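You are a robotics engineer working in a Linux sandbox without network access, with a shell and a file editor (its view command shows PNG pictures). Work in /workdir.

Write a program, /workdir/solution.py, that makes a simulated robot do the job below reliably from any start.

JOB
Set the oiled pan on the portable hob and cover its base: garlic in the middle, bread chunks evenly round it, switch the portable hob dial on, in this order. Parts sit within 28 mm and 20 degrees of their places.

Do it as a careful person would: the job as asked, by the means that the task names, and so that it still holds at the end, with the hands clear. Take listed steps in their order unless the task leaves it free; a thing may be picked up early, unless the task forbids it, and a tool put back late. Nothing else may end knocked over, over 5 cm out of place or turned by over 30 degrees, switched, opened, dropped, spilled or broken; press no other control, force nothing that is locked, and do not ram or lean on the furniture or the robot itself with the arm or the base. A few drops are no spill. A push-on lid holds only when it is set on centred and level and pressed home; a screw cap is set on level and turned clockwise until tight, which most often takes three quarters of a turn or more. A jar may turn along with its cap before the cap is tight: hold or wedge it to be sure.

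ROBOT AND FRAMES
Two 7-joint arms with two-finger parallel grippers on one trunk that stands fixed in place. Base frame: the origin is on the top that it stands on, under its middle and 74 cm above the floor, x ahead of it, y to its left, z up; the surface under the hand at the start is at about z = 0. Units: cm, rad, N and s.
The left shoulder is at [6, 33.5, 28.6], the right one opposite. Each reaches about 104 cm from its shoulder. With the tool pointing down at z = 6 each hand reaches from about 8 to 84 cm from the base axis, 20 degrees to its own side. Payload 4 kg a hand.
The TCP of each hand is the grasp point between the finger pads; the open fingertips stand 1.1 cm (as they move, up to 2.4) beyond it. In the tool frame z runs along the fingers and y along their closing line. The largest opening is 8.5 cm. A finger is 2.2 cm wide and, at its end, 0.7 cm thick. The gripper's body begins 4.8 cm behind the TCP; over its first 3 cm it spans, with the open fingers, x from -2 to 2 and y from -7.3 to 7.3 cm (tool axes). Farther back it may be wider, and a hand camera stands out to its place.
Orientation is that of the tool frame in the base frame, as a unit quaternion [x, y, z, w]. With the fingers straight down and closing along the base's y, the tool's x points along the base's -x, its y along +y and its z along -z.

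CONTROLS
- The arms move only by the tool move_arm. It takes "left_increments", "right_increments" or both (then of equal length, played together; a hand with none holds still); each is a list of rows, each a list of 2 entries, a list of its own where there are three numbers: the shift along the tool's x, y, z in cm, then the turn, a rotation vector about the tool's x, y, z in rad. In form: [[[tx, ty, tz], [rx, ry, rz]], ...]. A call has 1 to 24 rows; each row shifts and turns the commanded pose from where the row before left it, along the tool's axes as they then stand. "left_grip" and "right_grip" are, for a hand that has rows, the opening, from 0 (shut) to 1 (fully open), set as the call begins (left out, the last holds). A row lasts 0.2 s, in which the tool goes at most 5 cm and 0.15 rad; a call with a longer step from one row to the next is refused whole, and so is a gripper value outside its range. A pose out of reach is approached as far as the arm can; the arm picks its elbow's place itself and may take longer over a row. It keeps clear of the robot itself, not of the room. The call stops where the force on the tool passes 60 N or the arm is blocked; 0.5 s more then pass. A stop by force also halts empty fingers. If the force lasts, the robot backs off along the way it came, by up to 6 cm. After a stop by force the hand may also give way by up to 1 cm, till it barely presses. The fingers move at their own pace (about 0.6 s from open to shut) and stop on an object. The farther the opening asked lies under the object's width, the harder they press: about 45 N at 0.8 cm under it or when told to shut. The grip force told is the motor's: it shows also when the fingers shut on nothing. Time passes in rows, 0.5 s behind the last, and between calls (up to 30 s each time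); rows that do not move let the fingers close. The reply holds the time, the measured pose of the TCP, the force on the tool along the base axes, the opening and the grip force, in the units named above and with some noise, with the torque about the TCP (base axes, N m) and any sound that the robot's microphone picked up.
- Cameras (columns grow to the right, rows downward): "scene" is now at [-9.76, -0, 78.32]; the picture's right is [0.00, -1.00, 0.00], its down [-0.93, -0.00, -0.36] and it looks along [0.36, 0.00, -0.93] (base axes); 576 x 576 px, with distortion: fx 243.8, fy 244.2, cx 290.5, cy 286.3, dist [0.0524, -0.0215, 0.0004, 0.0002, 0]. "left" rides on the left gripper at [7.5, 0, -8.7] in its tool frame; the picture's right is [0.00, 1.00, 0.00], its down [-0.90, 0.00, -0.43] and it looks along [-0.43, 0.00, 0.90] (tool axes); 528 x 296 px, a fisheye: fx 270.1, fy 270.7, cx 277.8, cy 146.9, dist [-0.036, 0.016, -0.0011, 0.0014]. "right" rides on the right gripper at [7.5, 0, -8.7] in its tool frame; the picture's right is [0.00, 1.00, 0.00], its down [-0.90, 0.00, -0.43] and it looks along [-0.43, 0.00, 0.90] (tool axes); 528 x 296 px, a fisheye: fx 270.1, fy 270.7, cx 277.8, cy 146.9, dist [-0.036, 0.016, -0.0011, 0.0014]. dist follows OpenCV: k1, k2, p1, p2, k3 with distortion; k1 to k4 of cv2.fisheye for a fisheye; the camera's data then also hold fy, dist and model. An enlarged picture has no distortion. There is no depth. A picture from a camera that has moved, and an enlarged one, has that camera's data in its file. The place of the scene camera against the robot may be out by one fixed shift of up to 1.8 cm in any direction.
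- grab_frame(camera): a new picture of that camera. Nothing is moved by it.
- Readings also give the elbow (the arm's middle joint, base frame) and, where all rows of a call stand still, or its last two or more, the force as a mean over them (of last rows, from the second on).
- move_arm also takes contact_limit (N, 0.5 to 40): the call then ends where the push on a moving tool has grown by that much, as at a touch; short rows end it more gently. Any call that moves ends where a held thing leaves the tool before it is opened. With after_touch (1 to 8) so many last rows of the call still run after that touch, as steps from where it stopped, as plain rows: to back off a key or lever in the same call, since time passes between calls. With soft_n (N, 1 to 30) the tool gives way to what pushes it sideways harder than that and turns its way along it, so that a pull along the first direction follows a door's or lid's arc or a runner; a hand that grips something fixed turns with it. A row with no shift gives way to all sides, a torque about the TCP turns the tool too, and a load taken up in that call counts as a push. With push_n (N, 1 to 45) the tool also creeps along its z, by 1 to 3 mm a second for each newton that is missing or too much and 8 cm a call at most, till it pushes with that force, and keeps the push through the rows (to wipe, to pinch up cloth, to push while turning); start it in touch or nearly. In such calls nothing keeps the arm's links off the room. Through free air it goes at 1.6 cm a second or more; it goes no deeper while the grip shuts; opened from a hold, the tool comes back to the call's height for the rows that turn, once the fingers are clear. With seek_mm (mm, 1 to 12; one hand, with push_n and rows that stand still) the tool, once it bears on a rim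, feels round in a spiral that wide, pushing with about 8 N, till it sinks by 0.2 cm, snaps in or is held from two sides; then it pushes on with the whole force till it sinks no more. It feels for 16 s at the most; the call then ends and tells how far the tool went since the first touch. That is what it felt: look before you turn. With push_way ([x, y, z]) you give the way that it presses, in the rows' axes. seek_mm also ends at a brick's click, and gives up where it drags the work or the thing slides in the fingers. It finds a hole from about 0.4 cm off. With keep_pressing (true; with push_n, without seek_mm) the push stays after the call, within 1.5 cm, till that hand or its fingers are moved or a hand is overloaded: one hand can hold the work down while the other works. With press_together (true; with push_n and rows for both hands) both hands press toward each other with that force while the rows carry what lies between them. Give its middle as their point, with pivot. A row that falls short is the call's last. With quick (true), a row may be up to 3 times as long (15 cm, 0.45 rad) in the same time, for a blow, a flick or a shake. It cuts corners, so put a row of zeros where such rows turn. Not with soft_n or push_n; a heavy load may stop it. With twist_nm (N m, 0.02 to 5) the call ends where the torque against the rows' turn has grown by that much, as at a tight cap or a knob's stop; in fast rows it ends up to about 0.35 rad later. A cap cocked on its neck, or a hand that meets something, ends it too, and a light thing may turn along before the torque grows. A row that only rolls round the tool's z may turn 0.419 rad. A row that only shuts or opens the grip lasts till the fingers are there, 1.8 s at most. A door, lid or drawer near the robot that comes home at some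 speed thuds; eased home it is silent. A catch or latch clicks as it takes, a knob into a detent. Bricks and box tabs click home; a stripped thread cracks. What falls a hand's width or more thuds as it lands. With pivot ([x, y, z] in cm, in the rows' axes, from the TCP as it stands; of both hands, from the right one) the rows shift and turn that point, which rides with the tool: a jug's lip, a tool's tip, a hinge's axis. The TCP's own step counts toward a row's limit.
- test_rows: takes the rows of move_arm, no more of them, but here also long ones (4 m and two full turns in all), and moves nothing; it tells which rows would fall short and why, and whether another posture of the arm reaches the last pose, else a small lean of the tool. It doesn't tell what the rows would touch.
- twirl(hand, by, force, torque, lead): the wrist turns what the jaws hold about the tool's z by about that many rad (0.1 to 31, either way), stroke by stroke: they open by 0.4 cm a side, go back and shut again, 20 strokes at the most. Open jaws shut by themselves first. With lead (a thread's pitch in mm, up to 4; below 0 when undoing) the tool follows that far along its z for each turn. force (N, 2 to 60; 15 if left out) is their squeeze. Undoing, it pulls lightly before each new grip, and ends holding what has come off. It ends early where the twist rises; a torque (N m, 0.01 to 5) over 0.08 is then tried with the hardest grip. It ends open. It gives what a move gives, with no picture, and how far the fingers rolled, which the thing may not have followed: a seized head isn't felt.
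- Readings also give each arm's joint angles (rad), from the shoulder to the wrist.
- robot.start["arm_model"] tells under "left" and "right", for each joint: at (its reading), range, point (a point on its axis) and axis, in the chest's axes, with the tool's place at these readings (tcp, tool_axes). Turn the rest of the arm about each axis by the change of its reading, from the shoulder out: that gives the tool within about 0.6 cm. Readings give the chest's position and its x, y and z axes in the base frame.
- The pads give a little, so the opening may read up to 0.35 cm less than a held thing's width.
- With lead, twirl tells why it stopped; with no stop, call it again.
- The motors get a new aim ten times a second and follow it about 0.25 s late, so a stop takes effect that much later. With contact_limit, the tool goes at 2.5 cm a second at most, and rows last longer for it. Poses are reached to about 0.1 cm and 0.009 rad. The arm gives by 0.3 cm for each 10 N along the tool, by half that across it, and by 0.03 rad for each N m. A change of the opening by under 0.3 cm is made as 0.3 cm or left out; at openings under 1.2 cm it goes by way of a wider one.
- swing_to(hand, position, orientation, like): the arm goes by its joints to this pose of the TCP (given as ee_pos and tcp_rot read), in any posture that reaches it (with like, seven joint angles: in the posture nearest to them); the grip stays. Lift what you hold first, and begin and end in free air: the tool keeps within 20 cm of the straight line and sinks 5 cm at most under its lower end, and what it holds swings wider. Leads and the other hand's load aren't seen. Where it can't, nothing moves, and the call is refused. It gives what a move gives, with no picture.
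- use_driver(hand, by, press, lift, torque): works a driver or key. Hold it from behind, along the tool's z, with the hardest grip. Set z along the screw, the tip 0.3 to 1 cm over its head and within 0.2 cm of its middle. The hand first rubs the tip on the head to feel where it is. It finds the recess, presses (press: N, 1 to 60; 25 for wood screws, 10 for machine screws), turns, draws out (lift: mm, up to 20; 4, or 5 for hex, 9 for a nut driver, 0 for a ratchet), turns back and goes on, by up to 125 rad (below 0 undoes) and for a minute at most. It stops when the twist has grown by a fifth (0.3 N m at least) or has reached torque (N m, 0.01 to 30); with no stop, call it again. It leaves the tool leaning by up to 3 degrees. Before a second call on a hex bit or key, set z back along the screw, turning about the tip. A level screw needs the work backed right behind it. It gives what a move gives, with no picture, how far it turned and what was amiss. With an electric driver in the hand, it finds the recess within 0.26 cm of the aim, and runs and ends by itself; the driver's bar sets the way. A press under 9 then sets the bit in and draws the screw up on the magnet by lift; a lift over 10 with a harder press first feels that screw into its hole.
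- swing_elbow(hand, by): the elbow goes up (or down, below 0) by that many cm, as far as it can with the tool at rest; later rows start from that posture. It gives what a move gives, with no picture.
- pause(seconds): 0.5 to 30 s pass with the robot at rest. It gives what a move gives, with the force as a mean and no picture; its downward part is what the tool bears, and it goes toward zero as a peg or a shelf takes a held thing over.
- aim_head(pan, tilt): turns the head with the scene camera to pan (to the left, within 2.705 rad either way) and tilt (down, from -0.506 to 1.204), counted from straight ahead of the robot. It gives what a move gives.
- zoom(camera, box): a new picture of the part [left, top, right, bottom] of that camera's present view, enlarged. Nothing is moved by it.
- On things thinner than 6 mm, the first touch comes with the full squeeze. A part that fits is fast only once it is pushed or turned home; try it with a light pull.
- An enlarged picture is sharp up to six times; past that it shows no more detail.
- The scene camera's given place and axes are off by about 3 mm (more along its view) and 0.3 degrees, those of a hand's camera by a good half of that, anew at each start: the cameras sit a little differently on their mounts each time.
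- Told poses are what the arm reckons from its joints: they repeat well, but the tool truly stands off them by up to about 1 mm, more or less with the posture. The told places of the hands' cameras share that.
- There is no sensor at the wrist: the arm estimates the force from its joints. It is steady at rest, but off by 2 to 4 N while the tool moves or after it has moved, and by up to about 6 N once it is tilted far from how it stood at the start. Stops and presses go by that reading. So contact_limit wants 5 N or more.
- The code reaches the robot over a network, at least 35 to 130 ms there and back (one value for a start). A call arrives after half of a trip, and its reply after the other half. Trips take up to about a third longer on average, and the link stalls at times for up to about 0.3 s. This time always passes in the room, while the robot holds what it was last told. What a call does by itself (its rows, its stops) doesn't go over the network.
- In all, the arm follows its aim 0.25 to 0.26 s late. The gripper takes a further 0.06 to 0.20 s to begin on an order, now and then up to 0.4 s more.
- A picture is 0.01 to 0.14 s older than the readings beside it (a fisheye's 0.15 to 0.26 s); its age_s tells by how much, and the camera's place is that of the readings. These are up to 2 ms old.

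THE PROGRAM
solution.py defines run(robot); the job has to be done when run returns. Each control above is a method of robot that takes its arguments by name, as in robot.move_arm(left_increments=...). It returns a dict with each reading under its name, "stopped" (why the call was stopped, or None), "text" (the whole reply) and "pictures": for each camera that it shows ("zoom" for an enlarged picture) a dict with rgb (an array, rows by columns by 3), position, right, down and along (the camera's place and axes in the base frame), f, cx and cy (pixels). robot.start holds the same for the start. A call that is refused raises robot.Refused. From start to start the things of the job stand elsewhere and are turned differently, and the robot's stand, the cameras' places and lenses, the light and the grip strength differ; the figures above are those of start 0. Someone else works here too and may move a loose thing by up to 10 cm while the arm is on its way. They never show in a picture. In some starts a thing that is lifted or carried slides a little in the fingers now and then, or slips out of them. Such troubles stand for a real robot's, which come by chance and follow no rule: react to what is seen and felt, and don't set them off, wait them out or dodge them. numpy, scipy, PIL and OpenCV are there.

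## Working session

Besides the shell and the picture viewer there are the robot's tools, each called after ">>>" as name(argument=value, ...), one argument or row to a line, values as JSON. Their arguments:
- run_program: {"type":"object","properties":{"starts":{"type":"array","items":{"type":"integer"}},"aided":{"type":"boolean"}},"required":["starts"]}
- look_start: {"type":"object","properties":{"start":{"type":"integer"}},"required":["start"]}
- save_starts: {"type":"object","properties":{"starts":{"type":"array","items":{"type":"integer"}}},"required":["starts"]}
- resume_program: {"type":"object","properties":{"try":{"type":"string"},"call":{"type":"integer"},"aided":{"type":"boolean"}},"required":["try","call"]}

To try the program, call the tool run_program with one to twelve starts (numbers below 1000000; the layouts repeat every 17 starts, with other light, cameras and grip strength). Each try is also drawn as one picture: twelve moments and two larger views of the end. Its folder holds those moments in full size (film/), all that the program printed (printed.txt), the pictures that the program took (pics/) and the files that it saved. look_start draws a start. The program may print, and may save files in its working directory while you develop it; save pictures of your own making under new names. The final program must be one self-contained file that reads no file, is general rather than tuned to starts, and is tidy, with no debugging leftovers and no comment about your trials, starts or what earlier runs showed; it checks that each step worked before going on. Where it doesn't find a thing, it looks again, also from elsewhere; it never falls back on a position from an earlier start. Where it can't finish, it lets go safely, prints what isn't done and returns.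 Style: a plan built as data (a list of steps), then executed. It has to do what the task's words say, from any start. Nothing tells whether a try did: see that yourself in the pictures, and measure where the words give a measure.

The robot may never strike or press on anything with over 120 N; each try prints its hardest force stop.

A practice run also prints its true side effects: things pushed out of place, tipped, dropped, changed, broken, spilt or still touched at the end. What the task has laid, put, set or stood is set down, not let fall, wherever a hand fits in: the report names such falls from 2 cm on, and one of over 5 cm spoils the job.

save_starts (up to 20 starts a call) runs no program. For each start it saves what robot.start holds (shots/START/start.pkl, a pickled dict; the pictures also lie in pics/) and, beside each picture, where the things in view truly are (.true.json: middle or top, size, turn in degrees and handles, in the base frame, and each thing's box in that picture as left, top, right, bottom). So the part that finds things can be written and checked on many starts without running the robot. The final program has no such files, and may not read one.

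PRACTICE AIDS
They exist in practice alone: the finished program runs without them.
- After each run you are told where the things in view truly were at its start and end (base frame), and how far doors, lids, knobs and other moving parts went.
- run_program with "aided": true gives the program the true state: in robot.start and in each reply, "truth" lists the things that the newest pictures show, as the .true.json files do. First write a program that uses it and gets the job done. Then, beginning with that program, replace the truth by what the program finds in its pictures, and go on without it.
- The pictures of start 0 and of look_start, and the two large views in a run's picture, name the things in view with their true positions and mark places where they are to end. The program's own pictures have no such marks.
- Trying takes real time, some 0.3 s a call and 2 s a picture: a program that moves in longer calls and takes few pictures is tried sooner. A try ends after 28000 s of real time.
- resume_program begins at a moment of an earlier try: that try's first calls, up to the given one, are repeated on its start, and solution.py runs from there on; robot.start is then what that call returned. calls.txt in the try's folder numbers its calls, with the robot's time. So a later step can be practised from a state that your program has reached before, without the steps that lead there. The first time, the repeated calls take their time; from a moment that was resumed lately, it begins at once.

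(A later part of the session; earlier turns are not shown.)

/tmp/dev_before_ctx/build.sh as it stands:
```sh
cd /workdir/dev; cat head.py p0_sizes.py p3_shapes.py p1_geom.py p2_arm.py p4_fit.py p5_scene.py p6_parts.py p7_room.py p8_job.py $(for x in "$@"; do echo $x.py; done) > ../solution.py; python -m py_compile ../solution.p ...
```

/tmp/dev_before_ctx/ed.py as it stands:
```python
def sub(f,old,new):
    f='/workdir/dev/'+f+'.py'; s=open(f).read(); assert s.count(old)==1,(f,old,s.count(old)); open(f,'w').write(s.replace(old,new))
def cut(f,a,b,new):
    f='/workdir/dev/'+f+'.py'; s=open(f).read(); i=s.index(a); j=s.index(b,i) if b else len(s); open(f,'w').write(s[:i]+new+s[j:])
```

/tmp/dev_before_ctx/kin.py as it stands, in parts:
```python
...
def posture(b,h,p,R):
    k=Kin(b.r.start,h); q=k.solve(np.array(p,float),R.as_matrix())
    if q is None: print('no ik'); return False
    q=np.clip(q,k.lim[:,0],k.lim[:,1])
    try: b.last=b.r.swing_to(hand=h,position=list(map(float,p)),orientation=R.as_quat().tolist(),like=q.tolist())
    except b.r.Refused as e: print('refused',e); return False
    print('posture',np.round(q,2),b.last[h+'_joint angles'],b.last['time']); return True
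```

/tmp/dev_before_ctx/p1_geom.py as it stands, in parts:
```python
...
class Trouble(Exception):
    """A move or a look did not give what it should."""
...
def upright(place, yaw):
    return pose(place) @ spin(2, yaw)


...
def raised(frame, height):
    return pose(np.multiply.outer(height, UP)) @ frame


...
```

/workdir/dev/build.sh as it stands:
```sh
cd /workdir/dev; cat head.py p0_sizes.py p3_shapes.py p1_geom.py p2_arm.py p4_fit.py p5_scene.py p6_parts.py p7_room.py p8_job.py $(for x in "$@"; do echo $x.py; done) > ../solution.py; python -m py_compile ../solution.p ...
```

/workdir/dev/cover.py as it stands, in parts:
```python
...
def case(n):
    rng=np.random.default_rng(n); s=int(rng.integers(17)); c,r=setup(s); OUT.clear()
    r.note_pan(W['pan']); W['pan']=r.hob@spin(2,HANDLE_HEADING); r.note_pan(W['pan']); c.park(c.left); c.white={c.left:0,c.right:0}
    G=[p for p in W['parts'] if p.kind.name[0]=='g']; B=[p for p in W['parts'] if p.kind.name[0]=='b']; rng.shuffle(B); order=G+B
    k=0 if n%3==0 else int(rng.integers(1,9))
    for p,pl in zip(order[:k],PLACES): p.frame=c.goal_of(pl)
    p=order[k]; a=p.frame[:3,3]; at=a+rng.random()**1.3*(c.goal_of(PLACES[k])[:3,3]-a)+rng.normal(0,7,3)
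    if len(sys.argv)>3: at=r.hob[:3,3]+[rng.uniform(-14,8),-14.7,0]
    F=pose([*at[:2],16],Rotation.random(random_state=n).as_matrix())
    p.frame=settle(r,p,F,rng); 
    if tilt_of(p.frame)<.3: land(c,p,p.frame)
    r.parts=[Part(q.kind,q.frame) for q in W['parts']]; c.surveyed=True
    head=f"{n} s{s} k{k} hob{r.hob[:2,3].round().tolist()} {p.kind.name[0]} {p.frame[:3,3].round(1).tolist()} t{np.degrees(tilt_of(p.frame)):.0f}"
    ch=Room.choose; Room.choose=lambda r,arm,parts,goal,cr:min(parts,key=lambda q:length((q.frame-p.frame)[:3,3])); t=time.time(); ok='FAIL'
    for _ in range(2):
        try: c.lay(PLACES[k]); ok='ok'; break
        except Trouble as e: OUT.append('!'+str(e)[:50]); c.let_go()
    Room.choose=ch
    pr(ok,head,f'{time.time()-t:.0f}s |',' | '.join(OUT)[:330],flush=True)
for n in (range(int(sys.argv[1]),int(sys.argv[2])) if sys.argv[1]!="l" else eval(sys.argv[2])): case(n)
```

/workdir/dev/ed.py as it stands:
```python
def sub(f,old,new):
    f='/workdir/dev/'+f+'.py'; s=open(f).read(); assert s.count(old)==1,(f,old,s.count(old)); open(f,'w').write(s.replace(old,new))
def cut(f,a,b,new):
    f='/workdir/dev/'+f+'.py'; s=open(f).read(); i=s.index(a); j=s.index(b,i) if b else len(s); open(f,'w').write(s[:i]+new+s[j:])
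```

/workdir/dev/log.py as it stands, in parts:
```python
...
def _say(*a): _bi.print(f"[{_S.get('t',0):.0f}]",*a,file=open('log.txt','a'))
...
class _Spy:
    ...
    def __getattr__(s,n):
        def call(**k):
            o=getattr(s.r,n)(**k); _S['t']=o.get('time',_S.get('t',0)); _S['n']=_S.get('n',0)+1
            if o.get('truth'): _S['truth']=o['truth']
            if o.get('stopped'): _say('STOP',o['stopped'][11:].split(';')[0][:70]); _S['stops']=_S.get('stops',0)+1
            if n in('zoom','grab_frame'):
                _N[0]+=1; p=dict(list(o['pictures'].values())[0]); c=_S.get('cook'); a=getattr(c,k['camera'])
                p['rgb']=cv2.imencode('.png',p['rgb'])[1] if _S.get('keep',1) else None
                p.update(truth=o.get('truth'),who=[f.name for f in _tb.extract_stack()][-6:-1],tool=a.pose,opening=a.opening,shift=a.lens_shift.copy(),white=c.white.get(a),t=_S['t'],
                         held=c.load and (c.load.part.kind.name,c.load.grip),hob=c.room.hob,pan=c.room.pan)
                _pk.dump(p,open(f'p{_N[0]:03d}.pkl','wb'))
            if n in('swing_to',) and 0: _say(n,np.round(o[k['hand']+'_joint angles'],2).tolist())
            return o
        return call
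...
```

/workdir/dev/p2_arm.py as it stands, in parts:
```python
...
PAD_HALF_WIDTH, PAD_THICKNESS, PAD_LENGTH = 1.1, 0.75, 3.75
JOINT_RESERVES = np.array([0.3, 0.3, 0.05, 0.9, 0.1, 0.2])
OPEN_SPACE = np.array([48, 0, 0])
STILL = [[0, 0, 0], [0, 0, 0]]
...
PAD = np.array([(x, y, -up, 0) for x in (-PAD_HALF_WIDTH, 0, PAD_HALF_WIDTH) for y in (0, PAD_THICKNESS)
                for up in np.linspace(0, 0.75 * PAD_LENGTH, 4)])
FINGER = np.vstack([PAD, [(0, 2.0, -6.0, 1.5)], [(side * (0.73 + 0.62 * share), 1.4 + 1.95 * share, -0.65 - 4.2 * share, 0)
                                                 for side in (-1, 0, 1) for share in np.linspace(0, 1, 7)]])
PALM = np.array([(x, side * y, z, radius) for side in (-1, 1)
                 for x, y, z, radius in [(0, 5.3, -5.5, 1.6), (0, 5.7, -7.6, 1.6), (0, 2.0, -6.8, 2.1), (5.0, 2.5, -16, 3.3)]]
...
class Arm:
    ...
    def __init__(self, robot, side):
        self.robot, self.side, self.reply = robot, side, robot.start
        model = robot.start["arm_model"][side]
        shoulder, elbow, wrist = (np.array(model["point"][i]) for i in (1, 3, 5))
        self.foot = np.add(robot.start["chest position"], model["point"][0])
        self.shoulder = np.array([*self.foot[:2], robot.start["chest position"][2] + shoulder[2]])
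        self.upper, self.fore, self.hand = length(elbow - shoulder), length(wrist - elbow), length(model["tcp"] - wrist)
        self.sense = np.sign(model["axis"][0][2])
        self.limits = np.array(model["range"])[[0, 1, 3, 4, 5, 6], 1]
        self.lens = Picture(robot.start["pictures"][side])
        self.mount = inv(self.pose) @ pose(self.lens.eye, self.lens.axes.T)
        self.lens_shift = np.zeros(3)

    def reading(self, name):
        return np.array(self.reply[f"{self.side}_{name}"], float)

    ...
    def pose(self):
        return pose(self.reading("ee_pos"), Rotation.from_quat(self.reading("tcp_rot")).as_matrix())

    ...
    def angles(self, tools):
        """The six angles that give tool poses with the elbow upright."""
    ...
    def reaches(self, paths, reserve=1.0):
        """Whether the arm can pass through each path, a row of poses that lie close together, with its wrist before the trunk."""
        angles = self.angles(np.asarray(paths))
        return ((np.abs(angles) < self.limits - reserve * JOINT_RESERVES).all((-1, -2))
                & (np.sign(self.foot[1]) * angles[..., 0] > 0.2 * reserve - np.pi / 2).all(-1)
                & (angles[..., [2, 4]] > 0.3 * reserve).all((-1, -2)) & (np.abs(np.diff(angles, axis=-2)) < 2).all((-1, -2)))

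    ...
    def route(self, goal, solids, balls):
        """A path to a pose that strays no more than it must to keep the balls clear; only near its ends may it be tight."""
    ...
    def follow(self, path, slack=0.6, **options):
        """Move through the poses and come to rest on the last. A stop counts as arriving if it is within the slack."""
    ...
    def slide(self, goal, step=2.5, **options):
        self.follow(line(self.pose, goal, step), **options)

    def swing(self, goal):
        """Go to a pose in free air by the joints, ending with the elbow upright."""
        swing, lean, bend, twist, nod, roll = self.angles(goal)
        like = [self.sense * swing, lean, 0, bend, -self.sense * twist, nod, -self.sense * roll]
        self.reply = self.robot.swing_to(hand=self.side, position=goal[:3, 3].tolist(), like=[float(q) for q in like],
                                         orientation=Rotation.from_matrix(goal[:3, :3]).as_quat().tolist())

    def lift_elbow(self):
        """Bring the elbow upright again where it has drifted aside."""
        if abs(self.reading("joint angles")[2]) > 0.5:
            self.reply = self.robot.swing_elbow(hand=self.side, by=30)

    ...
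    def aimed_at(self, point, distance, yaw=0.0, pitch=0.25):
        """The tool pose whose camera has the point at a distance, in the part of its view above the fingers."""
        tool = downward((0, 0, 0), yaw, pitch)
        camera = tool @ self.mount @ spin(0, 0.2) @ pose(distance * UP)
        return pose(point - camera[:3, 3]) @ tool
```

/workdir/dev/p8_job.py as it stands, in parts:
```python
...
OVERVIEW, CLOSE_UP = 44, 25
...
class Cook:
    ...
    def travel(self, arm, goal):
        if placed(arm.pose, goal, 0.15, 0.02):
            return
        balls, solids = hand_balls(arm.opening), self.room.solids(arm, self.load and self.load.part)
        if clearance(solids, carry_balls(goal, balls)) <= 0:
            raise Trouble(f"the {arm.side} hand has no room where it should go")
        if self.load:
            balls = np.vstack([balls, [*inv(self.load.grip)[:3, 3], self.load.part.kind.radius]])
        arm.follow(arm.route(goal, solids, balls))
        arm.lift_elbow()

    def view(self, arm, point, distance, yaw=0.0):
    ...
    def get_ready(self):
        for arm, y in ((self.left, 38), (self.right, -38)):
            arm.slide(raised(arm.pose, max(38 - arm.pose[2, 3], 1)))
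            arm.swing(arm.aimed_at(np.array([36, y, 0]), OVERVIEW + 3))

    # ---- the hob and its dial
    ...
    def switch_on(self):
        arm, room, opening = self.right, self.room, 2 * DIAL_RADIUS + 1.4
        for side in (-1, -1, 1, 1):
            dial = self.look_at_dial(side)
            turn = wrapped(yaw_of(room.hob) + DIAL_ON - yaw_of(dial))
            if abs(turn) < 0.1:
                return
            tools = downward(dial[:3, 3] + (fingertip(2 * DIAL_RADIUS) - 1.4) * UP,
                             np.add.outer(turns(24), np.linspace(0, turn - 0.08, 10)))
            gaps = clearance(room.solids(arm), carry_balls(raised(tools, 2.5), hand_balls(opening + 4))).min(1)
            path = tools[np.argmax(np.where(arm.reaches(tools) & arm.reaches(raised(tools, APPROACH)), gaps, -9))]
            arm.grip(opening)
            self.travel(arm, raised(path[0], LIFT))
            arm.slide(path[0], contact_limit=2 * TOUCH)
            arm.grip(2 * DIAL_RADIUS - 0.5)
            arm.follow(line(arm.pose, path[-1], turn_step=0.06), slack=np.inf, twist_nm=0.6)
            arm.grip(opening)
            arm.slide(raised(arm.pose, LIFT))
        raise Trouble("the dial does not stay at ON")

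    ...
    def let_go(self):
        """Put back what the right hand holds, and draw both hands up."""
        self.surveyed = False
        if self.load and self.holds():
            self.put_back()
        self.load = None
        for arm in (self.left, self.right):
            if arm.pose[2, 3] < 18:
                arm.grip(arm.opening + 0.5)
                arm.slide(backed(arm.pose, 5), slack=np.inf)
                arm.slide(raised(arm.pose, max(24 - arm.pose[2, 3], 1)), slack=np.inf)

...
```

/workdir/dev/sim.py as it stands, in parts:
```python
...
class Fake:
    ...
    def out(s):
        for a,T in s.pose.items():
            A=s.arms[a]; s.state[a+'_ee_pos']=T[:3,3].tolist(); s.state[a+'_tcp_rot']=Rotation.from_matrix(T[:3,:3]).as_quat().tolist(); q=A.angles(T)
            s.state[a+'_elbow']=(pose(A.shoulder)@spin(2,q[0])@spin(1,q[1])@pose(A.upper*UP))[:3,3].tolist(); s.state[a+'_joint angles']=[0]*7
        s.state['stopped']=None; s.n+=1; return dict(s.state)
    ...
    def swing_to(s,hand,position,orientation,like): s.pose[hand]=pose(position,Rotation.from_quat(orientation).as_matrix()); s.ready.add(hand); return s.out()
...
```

```bash
cd /workdir && cat > /tmp/e.py <<'E'
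exec(open('/workdir/dev/ed.py').read())
sub('p2_arm','''FINGER = np.vstack([PAD, [(0, 2.0, -6.0, 1.5)], [(side * (0.73 + 0.62 * share), 1.4 + 1.95 * share, -0.65 - 4.2 * share, 0)
                                                 for side in (-1, 0, 1) for share in np.linspace(0, 1, 7)]])
''','''BACK = np.array([(side * (0.73 + 0.62 * share), 1.4 + 1.95 * share, -0.65 - 4.2 * share, 0)
                 for side in (-1, 0, 1) for share in np.linspace(0, 1, 7)])
LINK = np.array([(0, 2.0, -6.0, 1.5)] + [(x, y, z, 0) for x in (-1.95, 1.95) for y, z in ((-0.3, -5.4), (1.0, -4.6), (2.3, -4.5))])
FINGER = np.vstack([PAD, BACK, LINK])
''')
sub('p2_arm','''& (angles[..., [2, 4]] > 0.3 * reserve).all((-1, -2)) & (np.abs(np.diff(angles, axis=-2)) < 2).all((-1, -2)))''',
 '''& (angles[..., [2, 4]] > reserve * LEAST_BENDS).all((-1, -2))
                & (np.abs(np.diff(angles, axis=-2)) < 2).all((-1, -2)))''')
sub('p2_arm','''JOINT_RESERVES = np.array([0.3, 0.3, 0.05, 0.9, 0.1, 0.2])
''','''JOINT_RESERVES, LEAST_BENDS = np.array([0.3, 0.3, 0.05, 0.9, 0.1, 0.2]), np.array([0.3, 0.45])
''')
cut('p2_arm','    def swing(self, goal):','    def lift_elbow','''    def posture(self, tool):
        """The seven joint angles that give a tool pose with the elbow upright."""
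        swing, lean, bend, twist, nod, roll = self.angles(tool).tolist()
        return [self.sense * swing, lean, 0.0, bend, -self.sense * twist, nod, -self.sense * roll]

    @property
    def at_ease(self):
        """Whether the arm has the posture that its moves are planned for; it picks its own, and may turn its wrist over."""
        joints = self.reading("joint angles")
        return (joints[5] > 0 and abs(joints[2]) < 1 and abs(joints - self.posture(self.pose)).max() < 2
                and self.reaches(self.pose[None], 0.4))

    def swing(self, goal):
        """Go to a pose in free air by the joints, ending with the elbow upright."""
        self.reply = self.robot.swing_to(hand=self.side, position=goal[:3, 3].tolist(), like=self.posture(goal),
                                         orientation=Rotation.from_matrix(goal[:3, :3]).as_quat().tolist())

''')
sub('p2_arm','self.sense = np.sign(model["axis"][0][2])','self.sense = float(np.sign(model["axis"][0][2]))')
sub('p8_job','''        arm.follow(arm.route(goal, solids, balls))
        arm.lift_elbow()
''','''        for _ in range(2):
            if not arm.at_ease:
                self.unwind(arm)
            arm.follow(arm.route(goal, solids, balls))
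            arm.lift_elbow()
            if arm.at_ease:
                return
        raise Trouble(f"the {arm.side} arm does not keep its posture")

    def unwind(self, arm):
        """Raise a hand clear of everything, and swing its arm into the upright posture."""
        arm.slide(raised(arm.pose, max(38 - arm.pose[2, 3], 1)), slack=np.inf)
        if arm.pose[2, 3] < 24:
            raise Trouble(f"the {arm.side} hand does not rise")
        arm.swing(arm.aimed_at(np.array([36, np.sign(arm.foot[1]) * 38, 0]), OVERVIEW + 3))
''')
sub('p8_job','''        for arm, y in ((self.left, 38), (self.right, -38)):
            arm.slide(raised(arm.pose, max(38 - arm.pose[2, 3], 1)))
            arm.swing(arm.aimed_at(np.array([36, y, 0]), OVERVIEW + 3))
''','''        for arm in (self.left, self.right):
            self.unwind(arm)
''')
sub('p8_job','turn - 0.08, 10','turn - 0.14, 10')
sub('log',"""            if n in('swing_to',) and 0: _say(n,np.round(o[k['hand']+'_joint angles'],2).tolist())
""","""            if n in('swing_to',): _say(n,k['hand'])
            for a in('left','right'):
                q=o.get(a+'_joint angles')
                if q and _S['t']>25 and (a+'_increments' in k or k.get('hand')==a) and (q[5]<.3 or abs(q[2])>1.3) and q!=_S.get('lq'): _S['lq']=q; _say('posture',a,n,q)
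""")
sub('sim',"s.state[a+'_joint angles']=[0]*7","s.state[a+'_joint angles']=A.posture(T)")
E
python /tmp/e.py && sh dev/build.sh log && export OMP_NUM_THREADS=1 && (python dev/sim.py 0 3 7 > /tmp/s1.txt 2>&1 & python dev/sim.py 8 9 13 > /tmp/s2.txt 2>&1; wait; cat /tmp/s1.txt /tmp/s2.txt | cut -c1-700)
```

```text
1819 ../solution.py
0: cpu 84 t 545 | pan side 105 | ASIDE([ 44 -16] t0>0 c3.8 w2.5 s12,12) | 3.0/w2.3/s15,15 | 2.4 | 2.1 | 2.1 | 3.1/w3.7/s30,30 | 3.1/w3.7/s33,0 | ASIDE([ 13 -19] t0>0 c6.3 w3.7 s45,45) | 3.0 | ASIDE([ 16 -27] t0>8 c7.6 w4.1 s33,25) | 2.8 | ASIDE([ 27 -12] t45>8 c3.6 w4.4 s10,29) | 2.7 | OK
3: cpu 116 t 611 | pan side -105 | PUSH[-6.  2.]([23 -1] t151>151 c7.4 w0.3 s6,6) | ASIDE([17  1] t162>96 c16.9 w2.3 s29,56) | ASIDE([ 41 -23] t118>56 c9.3 w1.8 s23,39) | ASIDE([ 41 -23] t56>40 c6.7 w2.0 s7,20) | 3.0/w2.3/s0,0 | 2.6 | 2.6 | 2.1 | 2.1 | 1.9 | 3.4/w3.7/s0,0 | 2.7 | ASIDE([ 32 -29] t0>0 c3.6 w4.2 s15,15) | 3.9/w3.7/s15,15 | OK
7: cpu 64 t 515 | pan side 105 | DRAG[-11. -11.]([46 -7] t0>0 c4.0 w2.7 s11,11) | 3.0/w2.3/s15,15 | 2.0 | 2.0 | 2.8 | 2.1 | 2.3 | 2.6 | ASIDE([ 22 -34] t0>0 c2.8 w4.2 s30,30) | 3.9/w3.7/s15,15 | ASIDE([20 -7] t0>0 c4.7 w4.0 s15,15) | 2.3 | OK
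8: cpu 71 t 593 | pan side -45 | DRAG[ 0. -6.]([ 22 -24] t0>0 c3.2 w2.7 s24,24) | 4.8/w2.3/s30,30 | 3.3/w4.0/s15,15 | 2.6 | 3.8/w4.0/s15,15 | 2.0 | 2.3 | 2.3 | ASIDE([ 20 -17] t0>0 c6.8 w4.1 s21,21) | 3.5/w3.7/s15,15 | ASIDE([51 -8] t163>120 c15.8 w3.7 s2,45) | ASIDE([ 37 -16] t174>72 c12.8 w4.2 s41,61) | ASIDE([ 38 -17] t117>16 c5.9 w4.5 s42,60) | 2.5 | OK
9: cpu 60 t 540 | pan side 45 | pan side -45 | DRAG[-0. -5.]([ 49 -31] t0>0 c4.4 w2.5 s26,26) | 1.5 | 2.0 | 2.7 | 2.8 | 2.1 | 2.3 | 2.8 | ASIDE([22 -9] t0>8 c6.6 w4.3 s21,13) | 2.5 | ASIDE([ 23 -34] t0>0 c4.6 w4.2 s45,45) | 2.6 | OK
13: cpu 73 t 518 | pan side -90 | DRAG[-2. -4.]([14 -6] t0>0 c5.0 w2.7 s21,21) | 5.0/w2.5/s15,15 | 2.2 | 2.1 | 2.1 | 2.1 | 3.1/w3.7/s15,15 | ASIDE([ 23 -37] t0>0 c2.8 w4.2 s30,30) | 3.1/w3.7/s15,15 | ASIDE([ 13 -23] t0>0 c4.2 w3.7 s30,30) | 3.2/w3.7/s15,15 | DRAG[ -4. -11.]([42 -8] t0>0 c1.9 w4.3 s12,12) | 3.3/w3.7/s15,15 | OK
```

>>> resume_program(
  try="038_start20",
  call=260,
  aided=true,
)

```text
start 20: the program ran to its end; ended at 902 s after 192 calls; force stops 0; side effects: none; picture: runs/041_start20/film.png
truly, at the start (base frame, cm): oiled pan middle [34.5, 46.7, 3.3], turned -133.0 degrees; garlic clove middle [23.1, -1.2, 0.8], turned 176.0 degrees; bread chunk middle [39.8, -30.7, 1.5], turned -115.0 degrees; bread chunk middle [24.1, -22.1, 3.1], turned 164.0 degrees; bread chunk middle [35.3, -7.5, 3.1], turned -6.0 degrees; bread chunk middle [49.7, -8.0, 2.0], turned 6.0 degrees; bread chunk middle [34.9, -22.7, 3.1], turned -4.0 degrees; bread chunk middle [19.1, -9.7, 1.5], turned -107.0 degrees; bread chunk middle [42.8, -14.9, 3.1], turned 91.0 degrees; bread chunk middle [32.1, -29.5, 1.5], turned -66.0 degrees; portable hob dial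 middle [23.8, 6.9, 6.3], turned to 0.0 degrees (shut 0.0, open 90.0); leaflet middle [62.4, -16.6, 13.3], turned -90.0 degrees; bread board middle [35.0, -15.1, 0.8], turned -90.0 degrees
truly, at the end (base frame, cm): oiled pan middle [35.3, 19.0, 8.5], turned -148.0 degrees; garlic clove middle [39.9, -19.1, 2.4], turned 166.0 degrees; bread chunk middle [39.8, -30.7, 1.5], turned -115.0 degrees; bread chunk middle [24.1, -22.1, 3.1], turned 164.0 degrees; bread chunk middle [35.3, -7.5, 3.1], turned -6.0 degrees; bread chunk middle [49.7, -8.0, 2.0], turned 6.0 degrees; bread chunk middle [34.9, -22.7, 3.1], turned -4.0 degrees; bread chunk middle [19.1, -9.7, 1.5], turned -107.0 degrees; bread chunk middle [43.7, -7.4, 3.1], turned 90.0 degrees; bread chunk middle [32.1, -29.5, 1.5], turned -66.0 degrees; portable hob dial middle [23.8, 6.9, 6.3], turned to 0.0 degrees (shut 0.0, open 90.0); bread board middle [35.0, -15.1, 0.8], turned -90.0 degrees
truly, parts that move: portable hob dial turns from 0 (shut) to 90 (open) degrees: 0 at the start, 0 to 0 on the way, 0 at the end
find the hob: the hob is not to be seen
find the hob: the hob is not to be seen
find the hob: the hob is not to be seen
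find the hob: the hob is not to be seen
find the hob: the hob is not to be seen
find the hob: the hob is not to be seen
find the hob: the hob is not to be seen
find the hob: the hob is not to be seen
find the hob: the hob is not to be seen
find the hob: the hob is not to be seen
find the hob: the hob is not to be seen
find the hob: the hob is not to be seen
find the hob: the hob is not to be seen
find the hob: the hob is not to be seen
find the hob: the hob is not to be seen
find the hob: the hob is not to be seen
find the hob: the hob is not to be seen
Not done:
```

```bash
cd /workdir && head -12 runs/041_start20/log.txt | cut -c1-200; cat dev/resume.py; cat dev/resume.txt dev/resume_last.txt
```

```text
[596] swing_to left
[596] posture right move_arm [1.494, 1.295, 2.452, 1.485, 1.878, -2.058, -3.056]
[611] swing_to right
[631] !! find the hob: the hob is not to be seen
[647] !! find the hob: the hob is not to be seen
[663] !! find the hob: the hob is not to be seen
[679] !! find the hob: the hob is not to be seen
[694] !! find the hob: the hob is not to be seen
[710] !! find the hob: the hob is not to be seen
[726] !! find the hob: the hob is not to be seen
[742] !! find the hob: the hob is not to be seen
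[758] !! find the hob: the hob is not to be seen


# ---- development: go on from a moment at which the pan is on the hob (dev/resume.txt names a logged picture of that try)
def _known(c):
    d=_pk.load(open(open('/workdir/dev/resume.txt').read().strip(),'rb')); c.room.hob=d['hob']; c.right.lens_shift=d['shift']; c.white[c.right]=d['white']; c.room.note_pan(d['pan']); c.room.left_edge=max(c.room.left_edge,60)
PLAN[1]=('known',_known)
_last=int(open('/workdir/dev/resume_last.txt').read())
PLAN=PLAN[:_last]
/workdir/runs/034_start24/p040.pkl
5
```

>>> run_program(
  starts=[25,27,28,31,33,37],
  aided=true,
)

```text
start 25: the program ran to its end; ended at 1445 s after 784 calls; force stops 0; side effects: none; picture: runs/042_start25/film.png
truly, at the start (base frame, cm): oiled pan middle [39.0, 43.8, 3.3], turned 49.0 degrees; garlic clove middle [21.6, -24.3, 0.9], turned 50.0 degrees; bread chunk middle [24.1, -9.3, 3.1], turned -58.0 degrees; bread chunk middle [37.9, -29.2, 1.5], turned 22.0 degrees; bread chunk middle [35.3, -7.5, 3.1], turned -6.0 degrees; bread chunk middle [20.3, -17.0, 1.5], turned 100.0 degrees; bread chunk middle [32.3, -31.3, 1.5], turned 32.0 degrees; bread chunk middle [50.8, -8.5, 1.2], turned -167.0 degrees; bread chunk middle [42.8, -14.9, 3.1], turned 91.0 degrees; bread chunk middle [18.9, 0.7, 1.5], turned 83.0 degrees; portable hob dial middle [23.8, 6.9, 6.3], turned to 0.0 degrees (shut 0.0, open 90.0); leaflet middle [62.4, -16.6, 13.3], turned -90.0 degrees; bread board middle [35.0, -15.1, 0.8], turned -90.0 degrees
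truly, at the end (base frame, cm): oiled pan middle [35.6, 19.0, 8.5], turned -153.0 degrees; garlic clove middle [21.1, -25.5, 0.9], turned 38.0 degrees; bread chunk middle [24.1, -9.3, 3.1], turned -58.0 degrees; bread chunk middle [37.9, -29.2, 1.5], turned 22.0 degrees; bread chunk middle [35.2, -7.6, 3.1], turned -6.0 degrees; bread chunk middle [20.3, -17.0, 1.5], turned 100.0 degrees; bread chunk middle [32.3, -31.3, 1.5], turned 32.0 degrees; bread chunk middle [50.8, -8.5, 1.2], turned -167.0 degrees; bread chunk middle [42.7, -15.0, 3.1], turned 91.0 degrees; bread chunk middle [18.9, 0.7, 1.5], turned 83.0 degrees; portable hob dial middle [23.8, 6.9, 6.3], turned to 0.0 degrees (shut 0.0, open 90.0); bread board middle [35.0, -15.1, 0.8], turned -90.0 degrees
truly, parts that move: portable hob dial turns from 0 (shut) to 90 (open) degrees: 0 at the start, 0 to 0 on the way, 0 at the end
   
lay a garlic clove in place 0: a garlic clove is not where it was seen
   
lay a garlic clove in place 0: the right arm ended 1.5 cm and 0.01 rad short (stopped in r
   
lay a garlic clove in place 0: the right arm ended 1.6 cm and 0.00 rad short (stopped in r
   
lay a garlic clove in place 0: the right arm ended 1.5 cm and 0.01 rad short (stopped in r
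   
lay a garlic clove in place 0: the right arm ended 1.5 cm and 0.00 rad short (stopped in r
   
lay a garlic clove in place 0: the right arm ended 1.5 cm and 0.00 rad short (stopped in r
   
lay a garlic clove in place 0: the right arm ended 1.5 cm and 0.00 rad short (stopped in r
   
lay a garlic clove in place 0: the right arm ended 1.5 cm and 0.01 rad short (stopped in r
   
lay a garlic clove in place 0: the right arm ended 1.5 cm and 0.00 rad short (stopped in r
   
lay a garlic clove in place 0: the right arm ended 1.6 cm and 0.01 rad short (stopped in r
   
lay a garlic clove in place 0: the right arm ended 1.5 cm and 0.00 rad short (stopped in r
   
lay a garlic clove in place 0: the right arm ended 1.5 cm and 0.01 rad short (stopped in r
   
lay a garlic clove in place 0: the right arm ended 1.5 cm and 0.00 rad short (stopped in r
   
lay a garlic clove in place 0: the right arm ended 1.5 cm and 0.00 rad short (stopped in r
   
lay a garlic clove in place 0: the right arm ended 1.6 cm and 0.00 rad short (stopped in r
   
lay a garlic clove in place 0: the right arm ended 1.4 cm and 0.00 rad short (stopped in r
   
lay a garlic clove in place 0: the right arm ended 1.6 cm and 0.00 rad short (stopped in r
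Not done:

start 27: the program ran to its end; ended at 1010 s after 522 calls; force stops 0; side effects: none; picture: runs/042_start27/film.png
truly, at the start (base frame, cm): oiled pan middle [45.1, 36.1, 3.3], turned 161.0 degrees; garlic clove middle [28.1, -39.7, 2.5], turned -85.0 degrees; bread chunk middle [21.4, -42.8, 1.5], turned 12.0 degrees; bread chunk middle [32.4, -47.7, 1.5], turned -125.0 degrees; bread chunk middle [36.8, -23.0, 3.1], turned -7.0 degrees; bread chunk middle [33.7, -31.3, 3.1], turned 127.0 degrees; bread chunk middle [36.1, -38.3, 3.1], turned -5.0 degrees; bread chunk middle [46.6, -16.6, 1.5], turned 166.0 degrees; bread chunk middle [44.1, -30.6, 3.1], turned 89.0 degrees; bread chunk middle [28.6, -18.9, 3.1], turned -148.0 degrees; portable hob dial middle [23.8, -8.1, 6.3], turned to 0.0 degrees (shut 0.0, open 90.0); leaflet middle [62.4, -32.4, 13.3], turned -90.0 degrees; bread board middle [36.3, -30.6, 0.8], turned -91.0 degrees
truly, at the end (base frame, cm): oiled pan middle [35.7, 3.8, 8.5], turned -150.0 degrees; garlic clove middle [39.0, -1.7, 6.6], turned -90.0 degrees; bread chunk middle [34.7, 3.0, 7.2], turned 136.0 degrees; bread chunk middle [33.3, -1.7, 7.2], turned 178.0 degrees; bread chunk middle [44.6, -1.8, 7.2], turned -1.0 degrees; bread chunk middle [39.1, 3.8, 7.2], turned 92.0 degrees; bread chunk middle [38.9, -7.3, 7.2], turned -91.0 degrees; bread chunk middle [43.0, -6.5, 7.2], turned -42.0 degrees; bread chunk middle [43.5, 2.6, 7.2], turned 48.0 degrees; bread chunk middle [34.2, -5.9, 7.2], turned -133.0 degrees; portable hob dial middle [23.8, -8.1, 6.3], turned to 90.0 degrees (shut 0.0, open 90.0); bread board middle [36.3, -30.8, 0.8], turned -91.0 degrees
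truly, parts that move: portable hob dial turns from 0 (shut) to 90 (open) degrees: 0 at the start, 0 to 90 on the way, 90 at the end
   
lay a garlic clove in place 0: the garlic clove has slipped
   
   
Done: the pan is on the hob with its base covered, and the hob is on.

start 28: the program ran to its end; ended at 706 s after 371 calls; force stops 0; side effects: none; picture: runs/042_start28/film.png
truly, at the start (base frame, cm): oiled pan middle [32.6, 42.5, 3.3], turned -38.0 degrees; garlic clove middle [42.8, -31.8, 2.5], turned -88.0 degrees; bread chunk middle [28.1, -37.3, 1.5], turned -49.0 degrees; bread chunk middle [19.2, -23.9, 1.5], turned 166.0 degrees; bread chunk middle [35.3, -12.5, 3.1], turned -6.0 degrees; bread chunk middle [46.3, -12.2, 3.1], turned 118.0 degrees; bread chunk middle [34.9, -27.8, 3.1], turned -4.0 degrees; bread chunk middle [27.2, -23.6, 3.1], turned 92.0 degrees; bread chunk middle [42.8, -19.9, 3.1], turned 91.0 degrees; bread chunk middle [20.4, -32.1, 1.5], turned 158.0 degrees; portable hob dial middle [23.8, 1.9, 6.3], turned to 0.0 degrees (shut 0.0, open 90.0); leaflet middle [62.5, -17.9, 13.3], turned -90.0 degrees; bread board middle [35.0, -20.1, 0.8], turned -90.0 degrees
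truly, at the end (base frame, cm): oiled pan middle [36.0, 13.8, 8.5], turned -151.0 degrees; garlic clove middle [39.3, 8.2, 6.6], turned -92.0 degrees; bread chunk middle [39.5, 13.7, 7.2], turned 92.0 degrees; bread chunk middle [33.4, 8.6, 7.2], turned 179.0 degrees; bread chunk middle [34.4, 4.0, 7.2], turned -135.0 degrees; bread chunk middle [44.0, 12.5, 7.2], turned 45.0 degrees; bread chunk middle [44.8, 7.9, 7.2], turned -1.0 degrees; bread chunk middle [38.7, 2.8, 7.2], turned -90.0 degrees; bread chunk middle [34.9, 13.0, 7.2], turned 134.0 degrees; bread chunk middle [43.1, 3.3, 7.2], turned -46.0 degrees; portable hob dial middle [23.8, 1.9, 6.3], turned to 90.0 degrees (shut 0.0, open 90.0); bread board middle [35.0, -20.1, 0.8], turned -90.0 degrees
truly, parts that move: portable hob dial turns from 0 (shut) to 90 (open) degrees: 0 at the start, 0 to 90 on the way, 90 at the end
   
   
Done: the pan is on the hob with its base covered, and the hob is on.

start 31: the program ran to its end; ended at 861 s after 459 calls; force stops 0; side effects: none; picture: runs/042_start31/film.png
truly, at the start (base frame, cm): oiled pan middle [38.4, 39.0, 3.3], turned -125.0 degrees; garlic clove middle [47.4, -27.6, 2.5], turned -170.0 degrees; bread chunk middle [38.3, -14.4, 3.1], turned -67.0 degrees; bread chunk middle [33.9, -29.2, 3.1], turned -23.0 degrees; bread chunk middle [17.4, -18.4, 1.5], turned -14.0 degrees; bread chunk middle [27.6, -13.8, 3.1], turned -107.0 degrees; bread chunk middle [27.6, -41.7, 1.5], turned -65.0 degrees; bread chunk middle [49.6, -13.8, 2.1], turned 131.0 degrees; bread chunk middle [44.6, -22.5, 3.1], turned 97.0 degrees; bread chunk middle [18.7, -26.3, 1.5], turned 122.0 degrees; portable hob dial middle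 [23.8, -3.1, 6.3], turned to 0.0 degrees (shut 0.0, open 90.0); leaflet middle [62.8, -28.0, 13.3], turned -90.0 degrees; bread board middle [36.9, -23.5, 0.8], turned -83.0 degrees
truly, at the end (base frame, cm): oiled pan middle [35.4, 9.2, 8.5], turned -148.0 degrees; garlic clove middle [39.1, 3.9, 6.6], turned -90.0 degrees; bread chunk middle [39.1, -1.7, 7.2], turned -91.0 degrees; bread chunk middle [33.4, 3.7, 7.2], turned -178.0 degrees; bread chunk middle [39.0, 8.8, 7.2], turned 94.0 degrees; bread chunk middle [34.5, -0.4, 7.2], turned -133.0 degrees; bread chunk middle [44.5, 3.9, 7.2], turned 3.0 degrees; bread chunk middle [43.2, -0.5, 7.2], turned -41.0 degrees; bread chunk middle [43.5, 8.5, 7.2], turned 50.0 degrees; bread chunk middle [34.6, 8.6, 7.2], turned 138.0 degrees; portable hob dial middle [23.8, -3.1, 6.3], turned to 90.0 degrees (shut 0.0, open 90.0); bread board middle [36.9, -23.5, 0.8], turned -83.0 degrees
truly, parts that move: portable hob dial turns from 0 (shut) to 90 (open) degrees: 0 at the start, 0 to 90 on the way, 90 at the end
   
lay a bread chunk in place 4: the fingers found no bread chunk
   
   
Done: the pan is on the hob with its base covered, and the hob is on.

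start 33: the program ran to its end; ended at 914 s after 459 calls; force stops 0; side effects: none; picture: runs/042_start33/film.png
truly, at the start (base frame, cm): oiled pan middle [44.6, 39.9, 3.3], turned -19.0 degrees; garlic clove middle [47.1, -9.8, 2.5], turned -170.0 degrees; bread chunk middle [39.0, -37.0, 1.5], turned -43.0 degrees; bread chunk middle [28.2, -23.5, 3.1], turned 169.0 degrees; bread chunk middle [37.3, -10.8, 3.1], turned -3.0 degrees; bread chunk middle [26.7, -35.9, 1.5], turned 12.0 degrees; bread chunk middle [17.7, -17.8, 1.5], turned -66.0 degrees; bread chunk middle [17.8, -5.3, 1.5], turned 151.0 degrees; bread chunk middle [45.2, -17.8, 3.1], turned 93.0 degrees; bread chunk middle [41.1, -28.3, 3.1], turned -19.0 degrees; portable hob dial middle [23.8, 1.9, 6.3], turned to 0.0 degrees (shut 0.0, open 90.0); leaflet middle [61.9, -24.7, 13.3], turned -92.0 degrees; bread board middle [37.4, -18.3, 0.8], turned -87.0 degrees
truly, at the end (base frame, cm): oiled pan middle [36.3, 13.9, 8.5], turned -155.0 degrees; garlic clove middle [39.2, 8.1, 6.6], turned -97.0 degrees; bread chunk middle [39.8, 13.5, 7.2], turned 86.0 degrees; bread chunk middle [38.3, 2.6, 7.2], turned -94.0 degrees; bread chunk middle [35.1, 13.1, 7.2], turned 128.0 degrees; bread chunk middle [33.6, 8.8, 7.2], turned 176.0 degrees; bread chunk middle [34.0, 4.5, 7.2], turned -140.0 degrees; bread chunk middle [42.9, 3.0, 7.2], turned -48.0 degrees; bread chunk middle [44.1, 11.9, 7.2], turned 40.0 degrees; bread chunk middle [44.6, 7.3, 7.2], turned -2.0 degrees; portable hob dial middle [23.8, 1.9, 6.3], turned to 90.0 degrees (shut 0.0, open 90.0); bread board middle [37.4, -18.3, 0.8], turned -87.0 degrees
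truly, parts that move: portable hob dial turns from 0 (shut) to 90 (open) degrees: 0 at the start, 0 to 90 on the way, 90 at the end
   
lay a bread chunk in place 4: a bread chunk is not where it was seen
   
   
Done: the pan is on the hob with its base covered, and the hob is on.

start 37: the program ran to its end; ended at 1632 s after 821 calls; force stops 0; side effects: none; picture: runs/042_start37/film.png
truly, at the start (base frame, cm): oiled pan middle [34.5, 46.7, 3.3], turned -133.0 degrees; garlic clove middle [23.1, -1.2, 0.8], turned 176.0 degrees; bread chunk middle [39.8, -30.7, 1.5], turned -115.0 degrees; bread chunk middle [24.1, -22.1, 3.1], turned 164.0 degrees; bread chunk middle [35.3, -7.5, 3.1], turned -6.0 degrees; bread chunk middle [49.6, -8.0, 2.0], turned 6.0 degrees; bread chunk middle [34.9, -22.8, 3.1], turned -4.0 degrees; bread chunk middle [19.1, -9.7, 1.5], turned -107.0 degrees; bread chunk middle [42.8, -14.9, 3.1], turned 91.0 degrees; bread chunk middle [32.1, -29.5, 1.5], turned -66.0 degrees; portable hob dial middle [23.8, 6.9, 6.3], turned to 0.0 degrees (shut 0.0, open 90.0); leaflet middle [62.4, -16.6, 13.3], turned -90.0 degrees; bread board middle [35.0, -15.1, 0.8], turned -90.0 degrees
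truly, at the end (base frame, cm): oiled pan middle [35.5, 18.8, 8.5], turned -150.0 degrees; garlic clove middle [38.8, 13.4, 6.6], turned -89.0 degrees; bread chunk middle [43.1, 8.9, 7.2], turned -48.0 degrees; bread chunk middle [34.1, 9.4, 7.2], turned -134.0 degrees; bread chunk middle [34.5, 18.4, 7.2], turned 135.0 degrees; bread chunk middle [44.5, 13.3, 7.2], turned 2.0 degrees; bread chunk middle [38.9, 19.2, 7.2], turned 91.0 degrees; bread chunk middle [38.6, 7.9, 7.2], turned -94.0 degrees; bread chunk middle [43.4, 17.8, 7.2], turned 45.0 degrees; bread chunk middle [33.1, 13.6, 7.2], turned -179.0 degrees; portable hob dial middle [23.8, 6.9, 6.3], turned to 90.0 degrees (shut 0.0, open 90.0); bread board middle [35.1, -15.1, 0.8], turned -90.0 degrees
truly, parts that move: portable hob dial turns from 0 (shut) to 90 (open) degrees: 0 at the start, 0 to 90 on the way, 90 at the end
   
set the pan on the hob: the left arm ended 30.6 cm and 0.31 rad short (stopped in row 10 (
   
lay a garlic clove in place 0: the right arm ended 9.5 cm and 0.46 rad short (stopped in r
   
lay a garlic clove in place 0: the garlic clove has slipped
   
lay a garlic clove in place 0: the garlic clove has slipped
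   
lay a garlic clove in place 0: the fingers found no garlic clove
   
lay a garlic clove in place 0: the fingers found no garlic clove
   
lay a garlic clove in place 0: the fingers found no garlic clove
   
   
Done: the pan is on the hob with its base covered, and the hob is on.
```

```bash
cd /workdir
cut -c1-230 runs/042_start25/log.txt | grep -v "survey\|measure_pan\|!!     " | head -48
```

```text
[13] swing_to left
[22] swing_to right
[34] look_at_dial [23.9, 6.81, 7.3] y46 t0 shift [0. 0. 0.] TRUE [23.8, 6.9, 6.3] yNone tNone 
[43] look_at_dial [23.81, 7.02, 7.3] y44 t0 shift [0. 0. 0.] TRUE [23.8, 6.9, 6.3] yNone tNone 
[131] lower_pan [38.77, 13.46, 5.2] y120 t1 
[160] examine [21.67, -24.34, 0.87] y52 t0 q1.12 p22 TRUE [21.6, -24.3, 0.9] y50.0 t0 
[178] glance True [21.66, -24.36, 0.87] y52 t0 q1.14 p23 TRUE [21.6, -24.3, 0.9] y50.0 t0 
[192] pick cost 3.7 w2.70 gap 0.7 slant 28 2.65>2.67/0.1 2.10>2.11/1.2 DRAG goal [18.84, -27.17, 0.87] y52 t0 call 80 
[215] examine FAILED [18.88, -27.15, 0.7] y52 t0 q0.12 p27 TRUE [21.1, -25.5, 0.9] y38.0 t0
[215] !! lay a garlic clove in place 0: a garlic clove is not where it was seen
[290] examine [21.12, -25.54, 0.92] y40 t0 q1.07 p43 TRUE [21.1, -25.5, 0.9] y38.0 t0 
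[303] glance False [21.12, -25.54, 0.92] y40 t0 q0.66 p44 TRUE [21.1, -25.5, 0.9] y38.0 t0 
[314] examine [21.14, -25.55, 0.9] y40 t0 q1.07 p46 TRUE [21.1, -25.5, 0.9] y38.0 t0 
[321] STOP row 3 (right hand): the force on the tool changed by as much as was as
[321] !! lay a garlic clove in place 0: the right arm ended 1.5 cm and 0.01 rad short (stopped in row 3 (right hand): the force on the tool changed by as much as was asked; the commanded pose now lies on the row's line, as far alo
[364] examine [21.17, -25.54, 0.92] y40 t0 q1.06 p62 TRUE [21.1, -25.5, 0.9] y38.0 t0 
[377] glance False [21.17, -25.54, 0.92] y40 t0 q0.66 p63 TRUE [21.1, -25.5, 0.9] y38.0 t0 
[387] examine [21.16, -25.54, 0.91] y40 t0 q1.07 p65 TRUE [21.1, -25.5, 0.9] y38.0 t0 
[394] STOP row 3 (right hand): the force on the tool changed by as much as was as
[394] !! lay a garlic clove in place 0: the right arm ended 1.6 cm and 0.00 rad short (stopped in row 3 (right hand): the force on the tool changed by as much as was asked; the commanded pose now lies on the row's line, as far alo
[437] examine [21.16, -25.57, 0.88] y40 t0 q1.06 p81 TRUE [21.1, -25.5, 0.9] y38.0 t0 
[450] glance False [21.16, -25.57, 0.88] y40 t0 q0.66 p82 TRUE [21.1, -25.5, 0.9] y38.0 t0 
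[460] examine [21.17, -25.55, 0.94] y40 t0 q1.08 p84 TRUE [21.1, -25.5, 0.9] y38.0 t0 
[467] STOP row 3 (right hand): the force on the tool changed by as much as was as
[467] !! lay a garlic clove in place 0: the right arm ended 1.5 cm and 0.01 rad short (stopped in row 3 (right hand): the force on the tool changed by as much as was asked; the commanded pose now lies on the row's line, as far alo
[509] examine [21.15, -25.54, 0.9] y40 t0 q1.07 p100 TRUE [21.1, -25.5, 0.9] y38.0 t0 
[523] glance False [21.15, -25.54, 0.9] y40 t0 q0.66 p101 TRUE [21.1, -25.5, 0.9] y38.0 t0 
[532] examine [21.17, -25.53, 0.91] y40 t0 q1.07 p103 TRUE [21.1, -25.5, 0.9] y38.0 t0 
[539] STOP row 2 (right hand): the force on the tool changed by as much as was as
[539] !! lay a garlic clove in place 0: the right arm ended 1.5 cm and 0.00 rad short (stopped in row 2 (right hand): the force on the tool changed by as much as was asked; the commanded pose now lies on the row's line, as far alo
[582] examine [21.15, -25.55, 0.91] y40 t0 q1.07 p119 TRUE [21.1, -25.5, 0.9] y38.0 t0 
[597] glance False [21.15, -25.55, 0.91] y40 t0 q0.63 p120 TRUE [21.1, -25.5, 0.9] y38.0 t0 
[606] examine [21.14, -25.55, 0.88] y40 t0 q1.09 p122 TRUE [21.1, -25.5, 0.9] y38.0 t0 
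[614] STOP row 2 (right hand): the force on the tool changed by as much as was as
[614] !! lay a garlic clove in place 0: the right arm ended 1.5 cm and 0.00 rad short (stopped in row 2 (right hand): the force on the tool changed by as much as was asked; the commanded pose now lies on the row's line, as far alo
[656] examine [21.17, -25.53, 0.93] y40 t0 q1.05 p138 TRUE [21.1, -25.5, 0.9] y38.0 t0 
[672] glance False [21.17, -25.53, 0.93] y40 t0 q0.65 p139 TRUE [21.1, -25.5, 0.9] y38.0 t0 
[681] examine [21.15, -25.53, 0.9] y40 t0 q1.08 p141 TRUE [21.1, -25.5, 0.9] y38.0 t0 
[688] STOP row 2 (right hand): the force on the tool changed by as much as was as
[688] !! lay a garlic clove in place 0: the right arm ended 1.5 cm and 0.00 rad short (stopped in row 2 (right hand): the force on the tool changed by as much as was asked; the commanded pose now lies on the row's line, as far alo
[731] examine [21.14, -25.55, 0.93] y40 t0 q1.07 p157 TRUE [21.1, -25.5, 0.9] y38.0 t0 
[746] glance False [21.14, -25.55, 0.93] y40 t0 q0.65 p158 TRUE [21.1, -25.5, 0.9] y38.0 t0 
[756] examine [21.14, -25.53, 0.95] y40 t0 q1.08 p160 TRUE [21.1, -25.5, 0.9] y38.0 t0 
[763] STOP row 3 (right hand): the force on the tool changed by as much as was as
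[763] !! lay a garlic clove in place 0: the right arm ended 1.5 cm and 0.01 rad short (stopped in row 3 (right hand): the force on the tool changed by as much as was asked; the commanded pose now lies on the row's line, as far alo
[805] examine [21.17, -25.54, 0.85] y41 t0 q1.08 p176 TRUE [21.1, -25.5, 0.9] y38.0 t0 
[819] glance False [21.17, -25.54, 0.85] y41 t0 q0.64 p177 TRUE [21.1, -25.5, 0.9] y38.0 t0 
[830] examine [21.17, -25.55, 0.93] y40 t0 q1.08 p179 TRUE [21.1, -25.5, 0.9] y38.0 t0 
```

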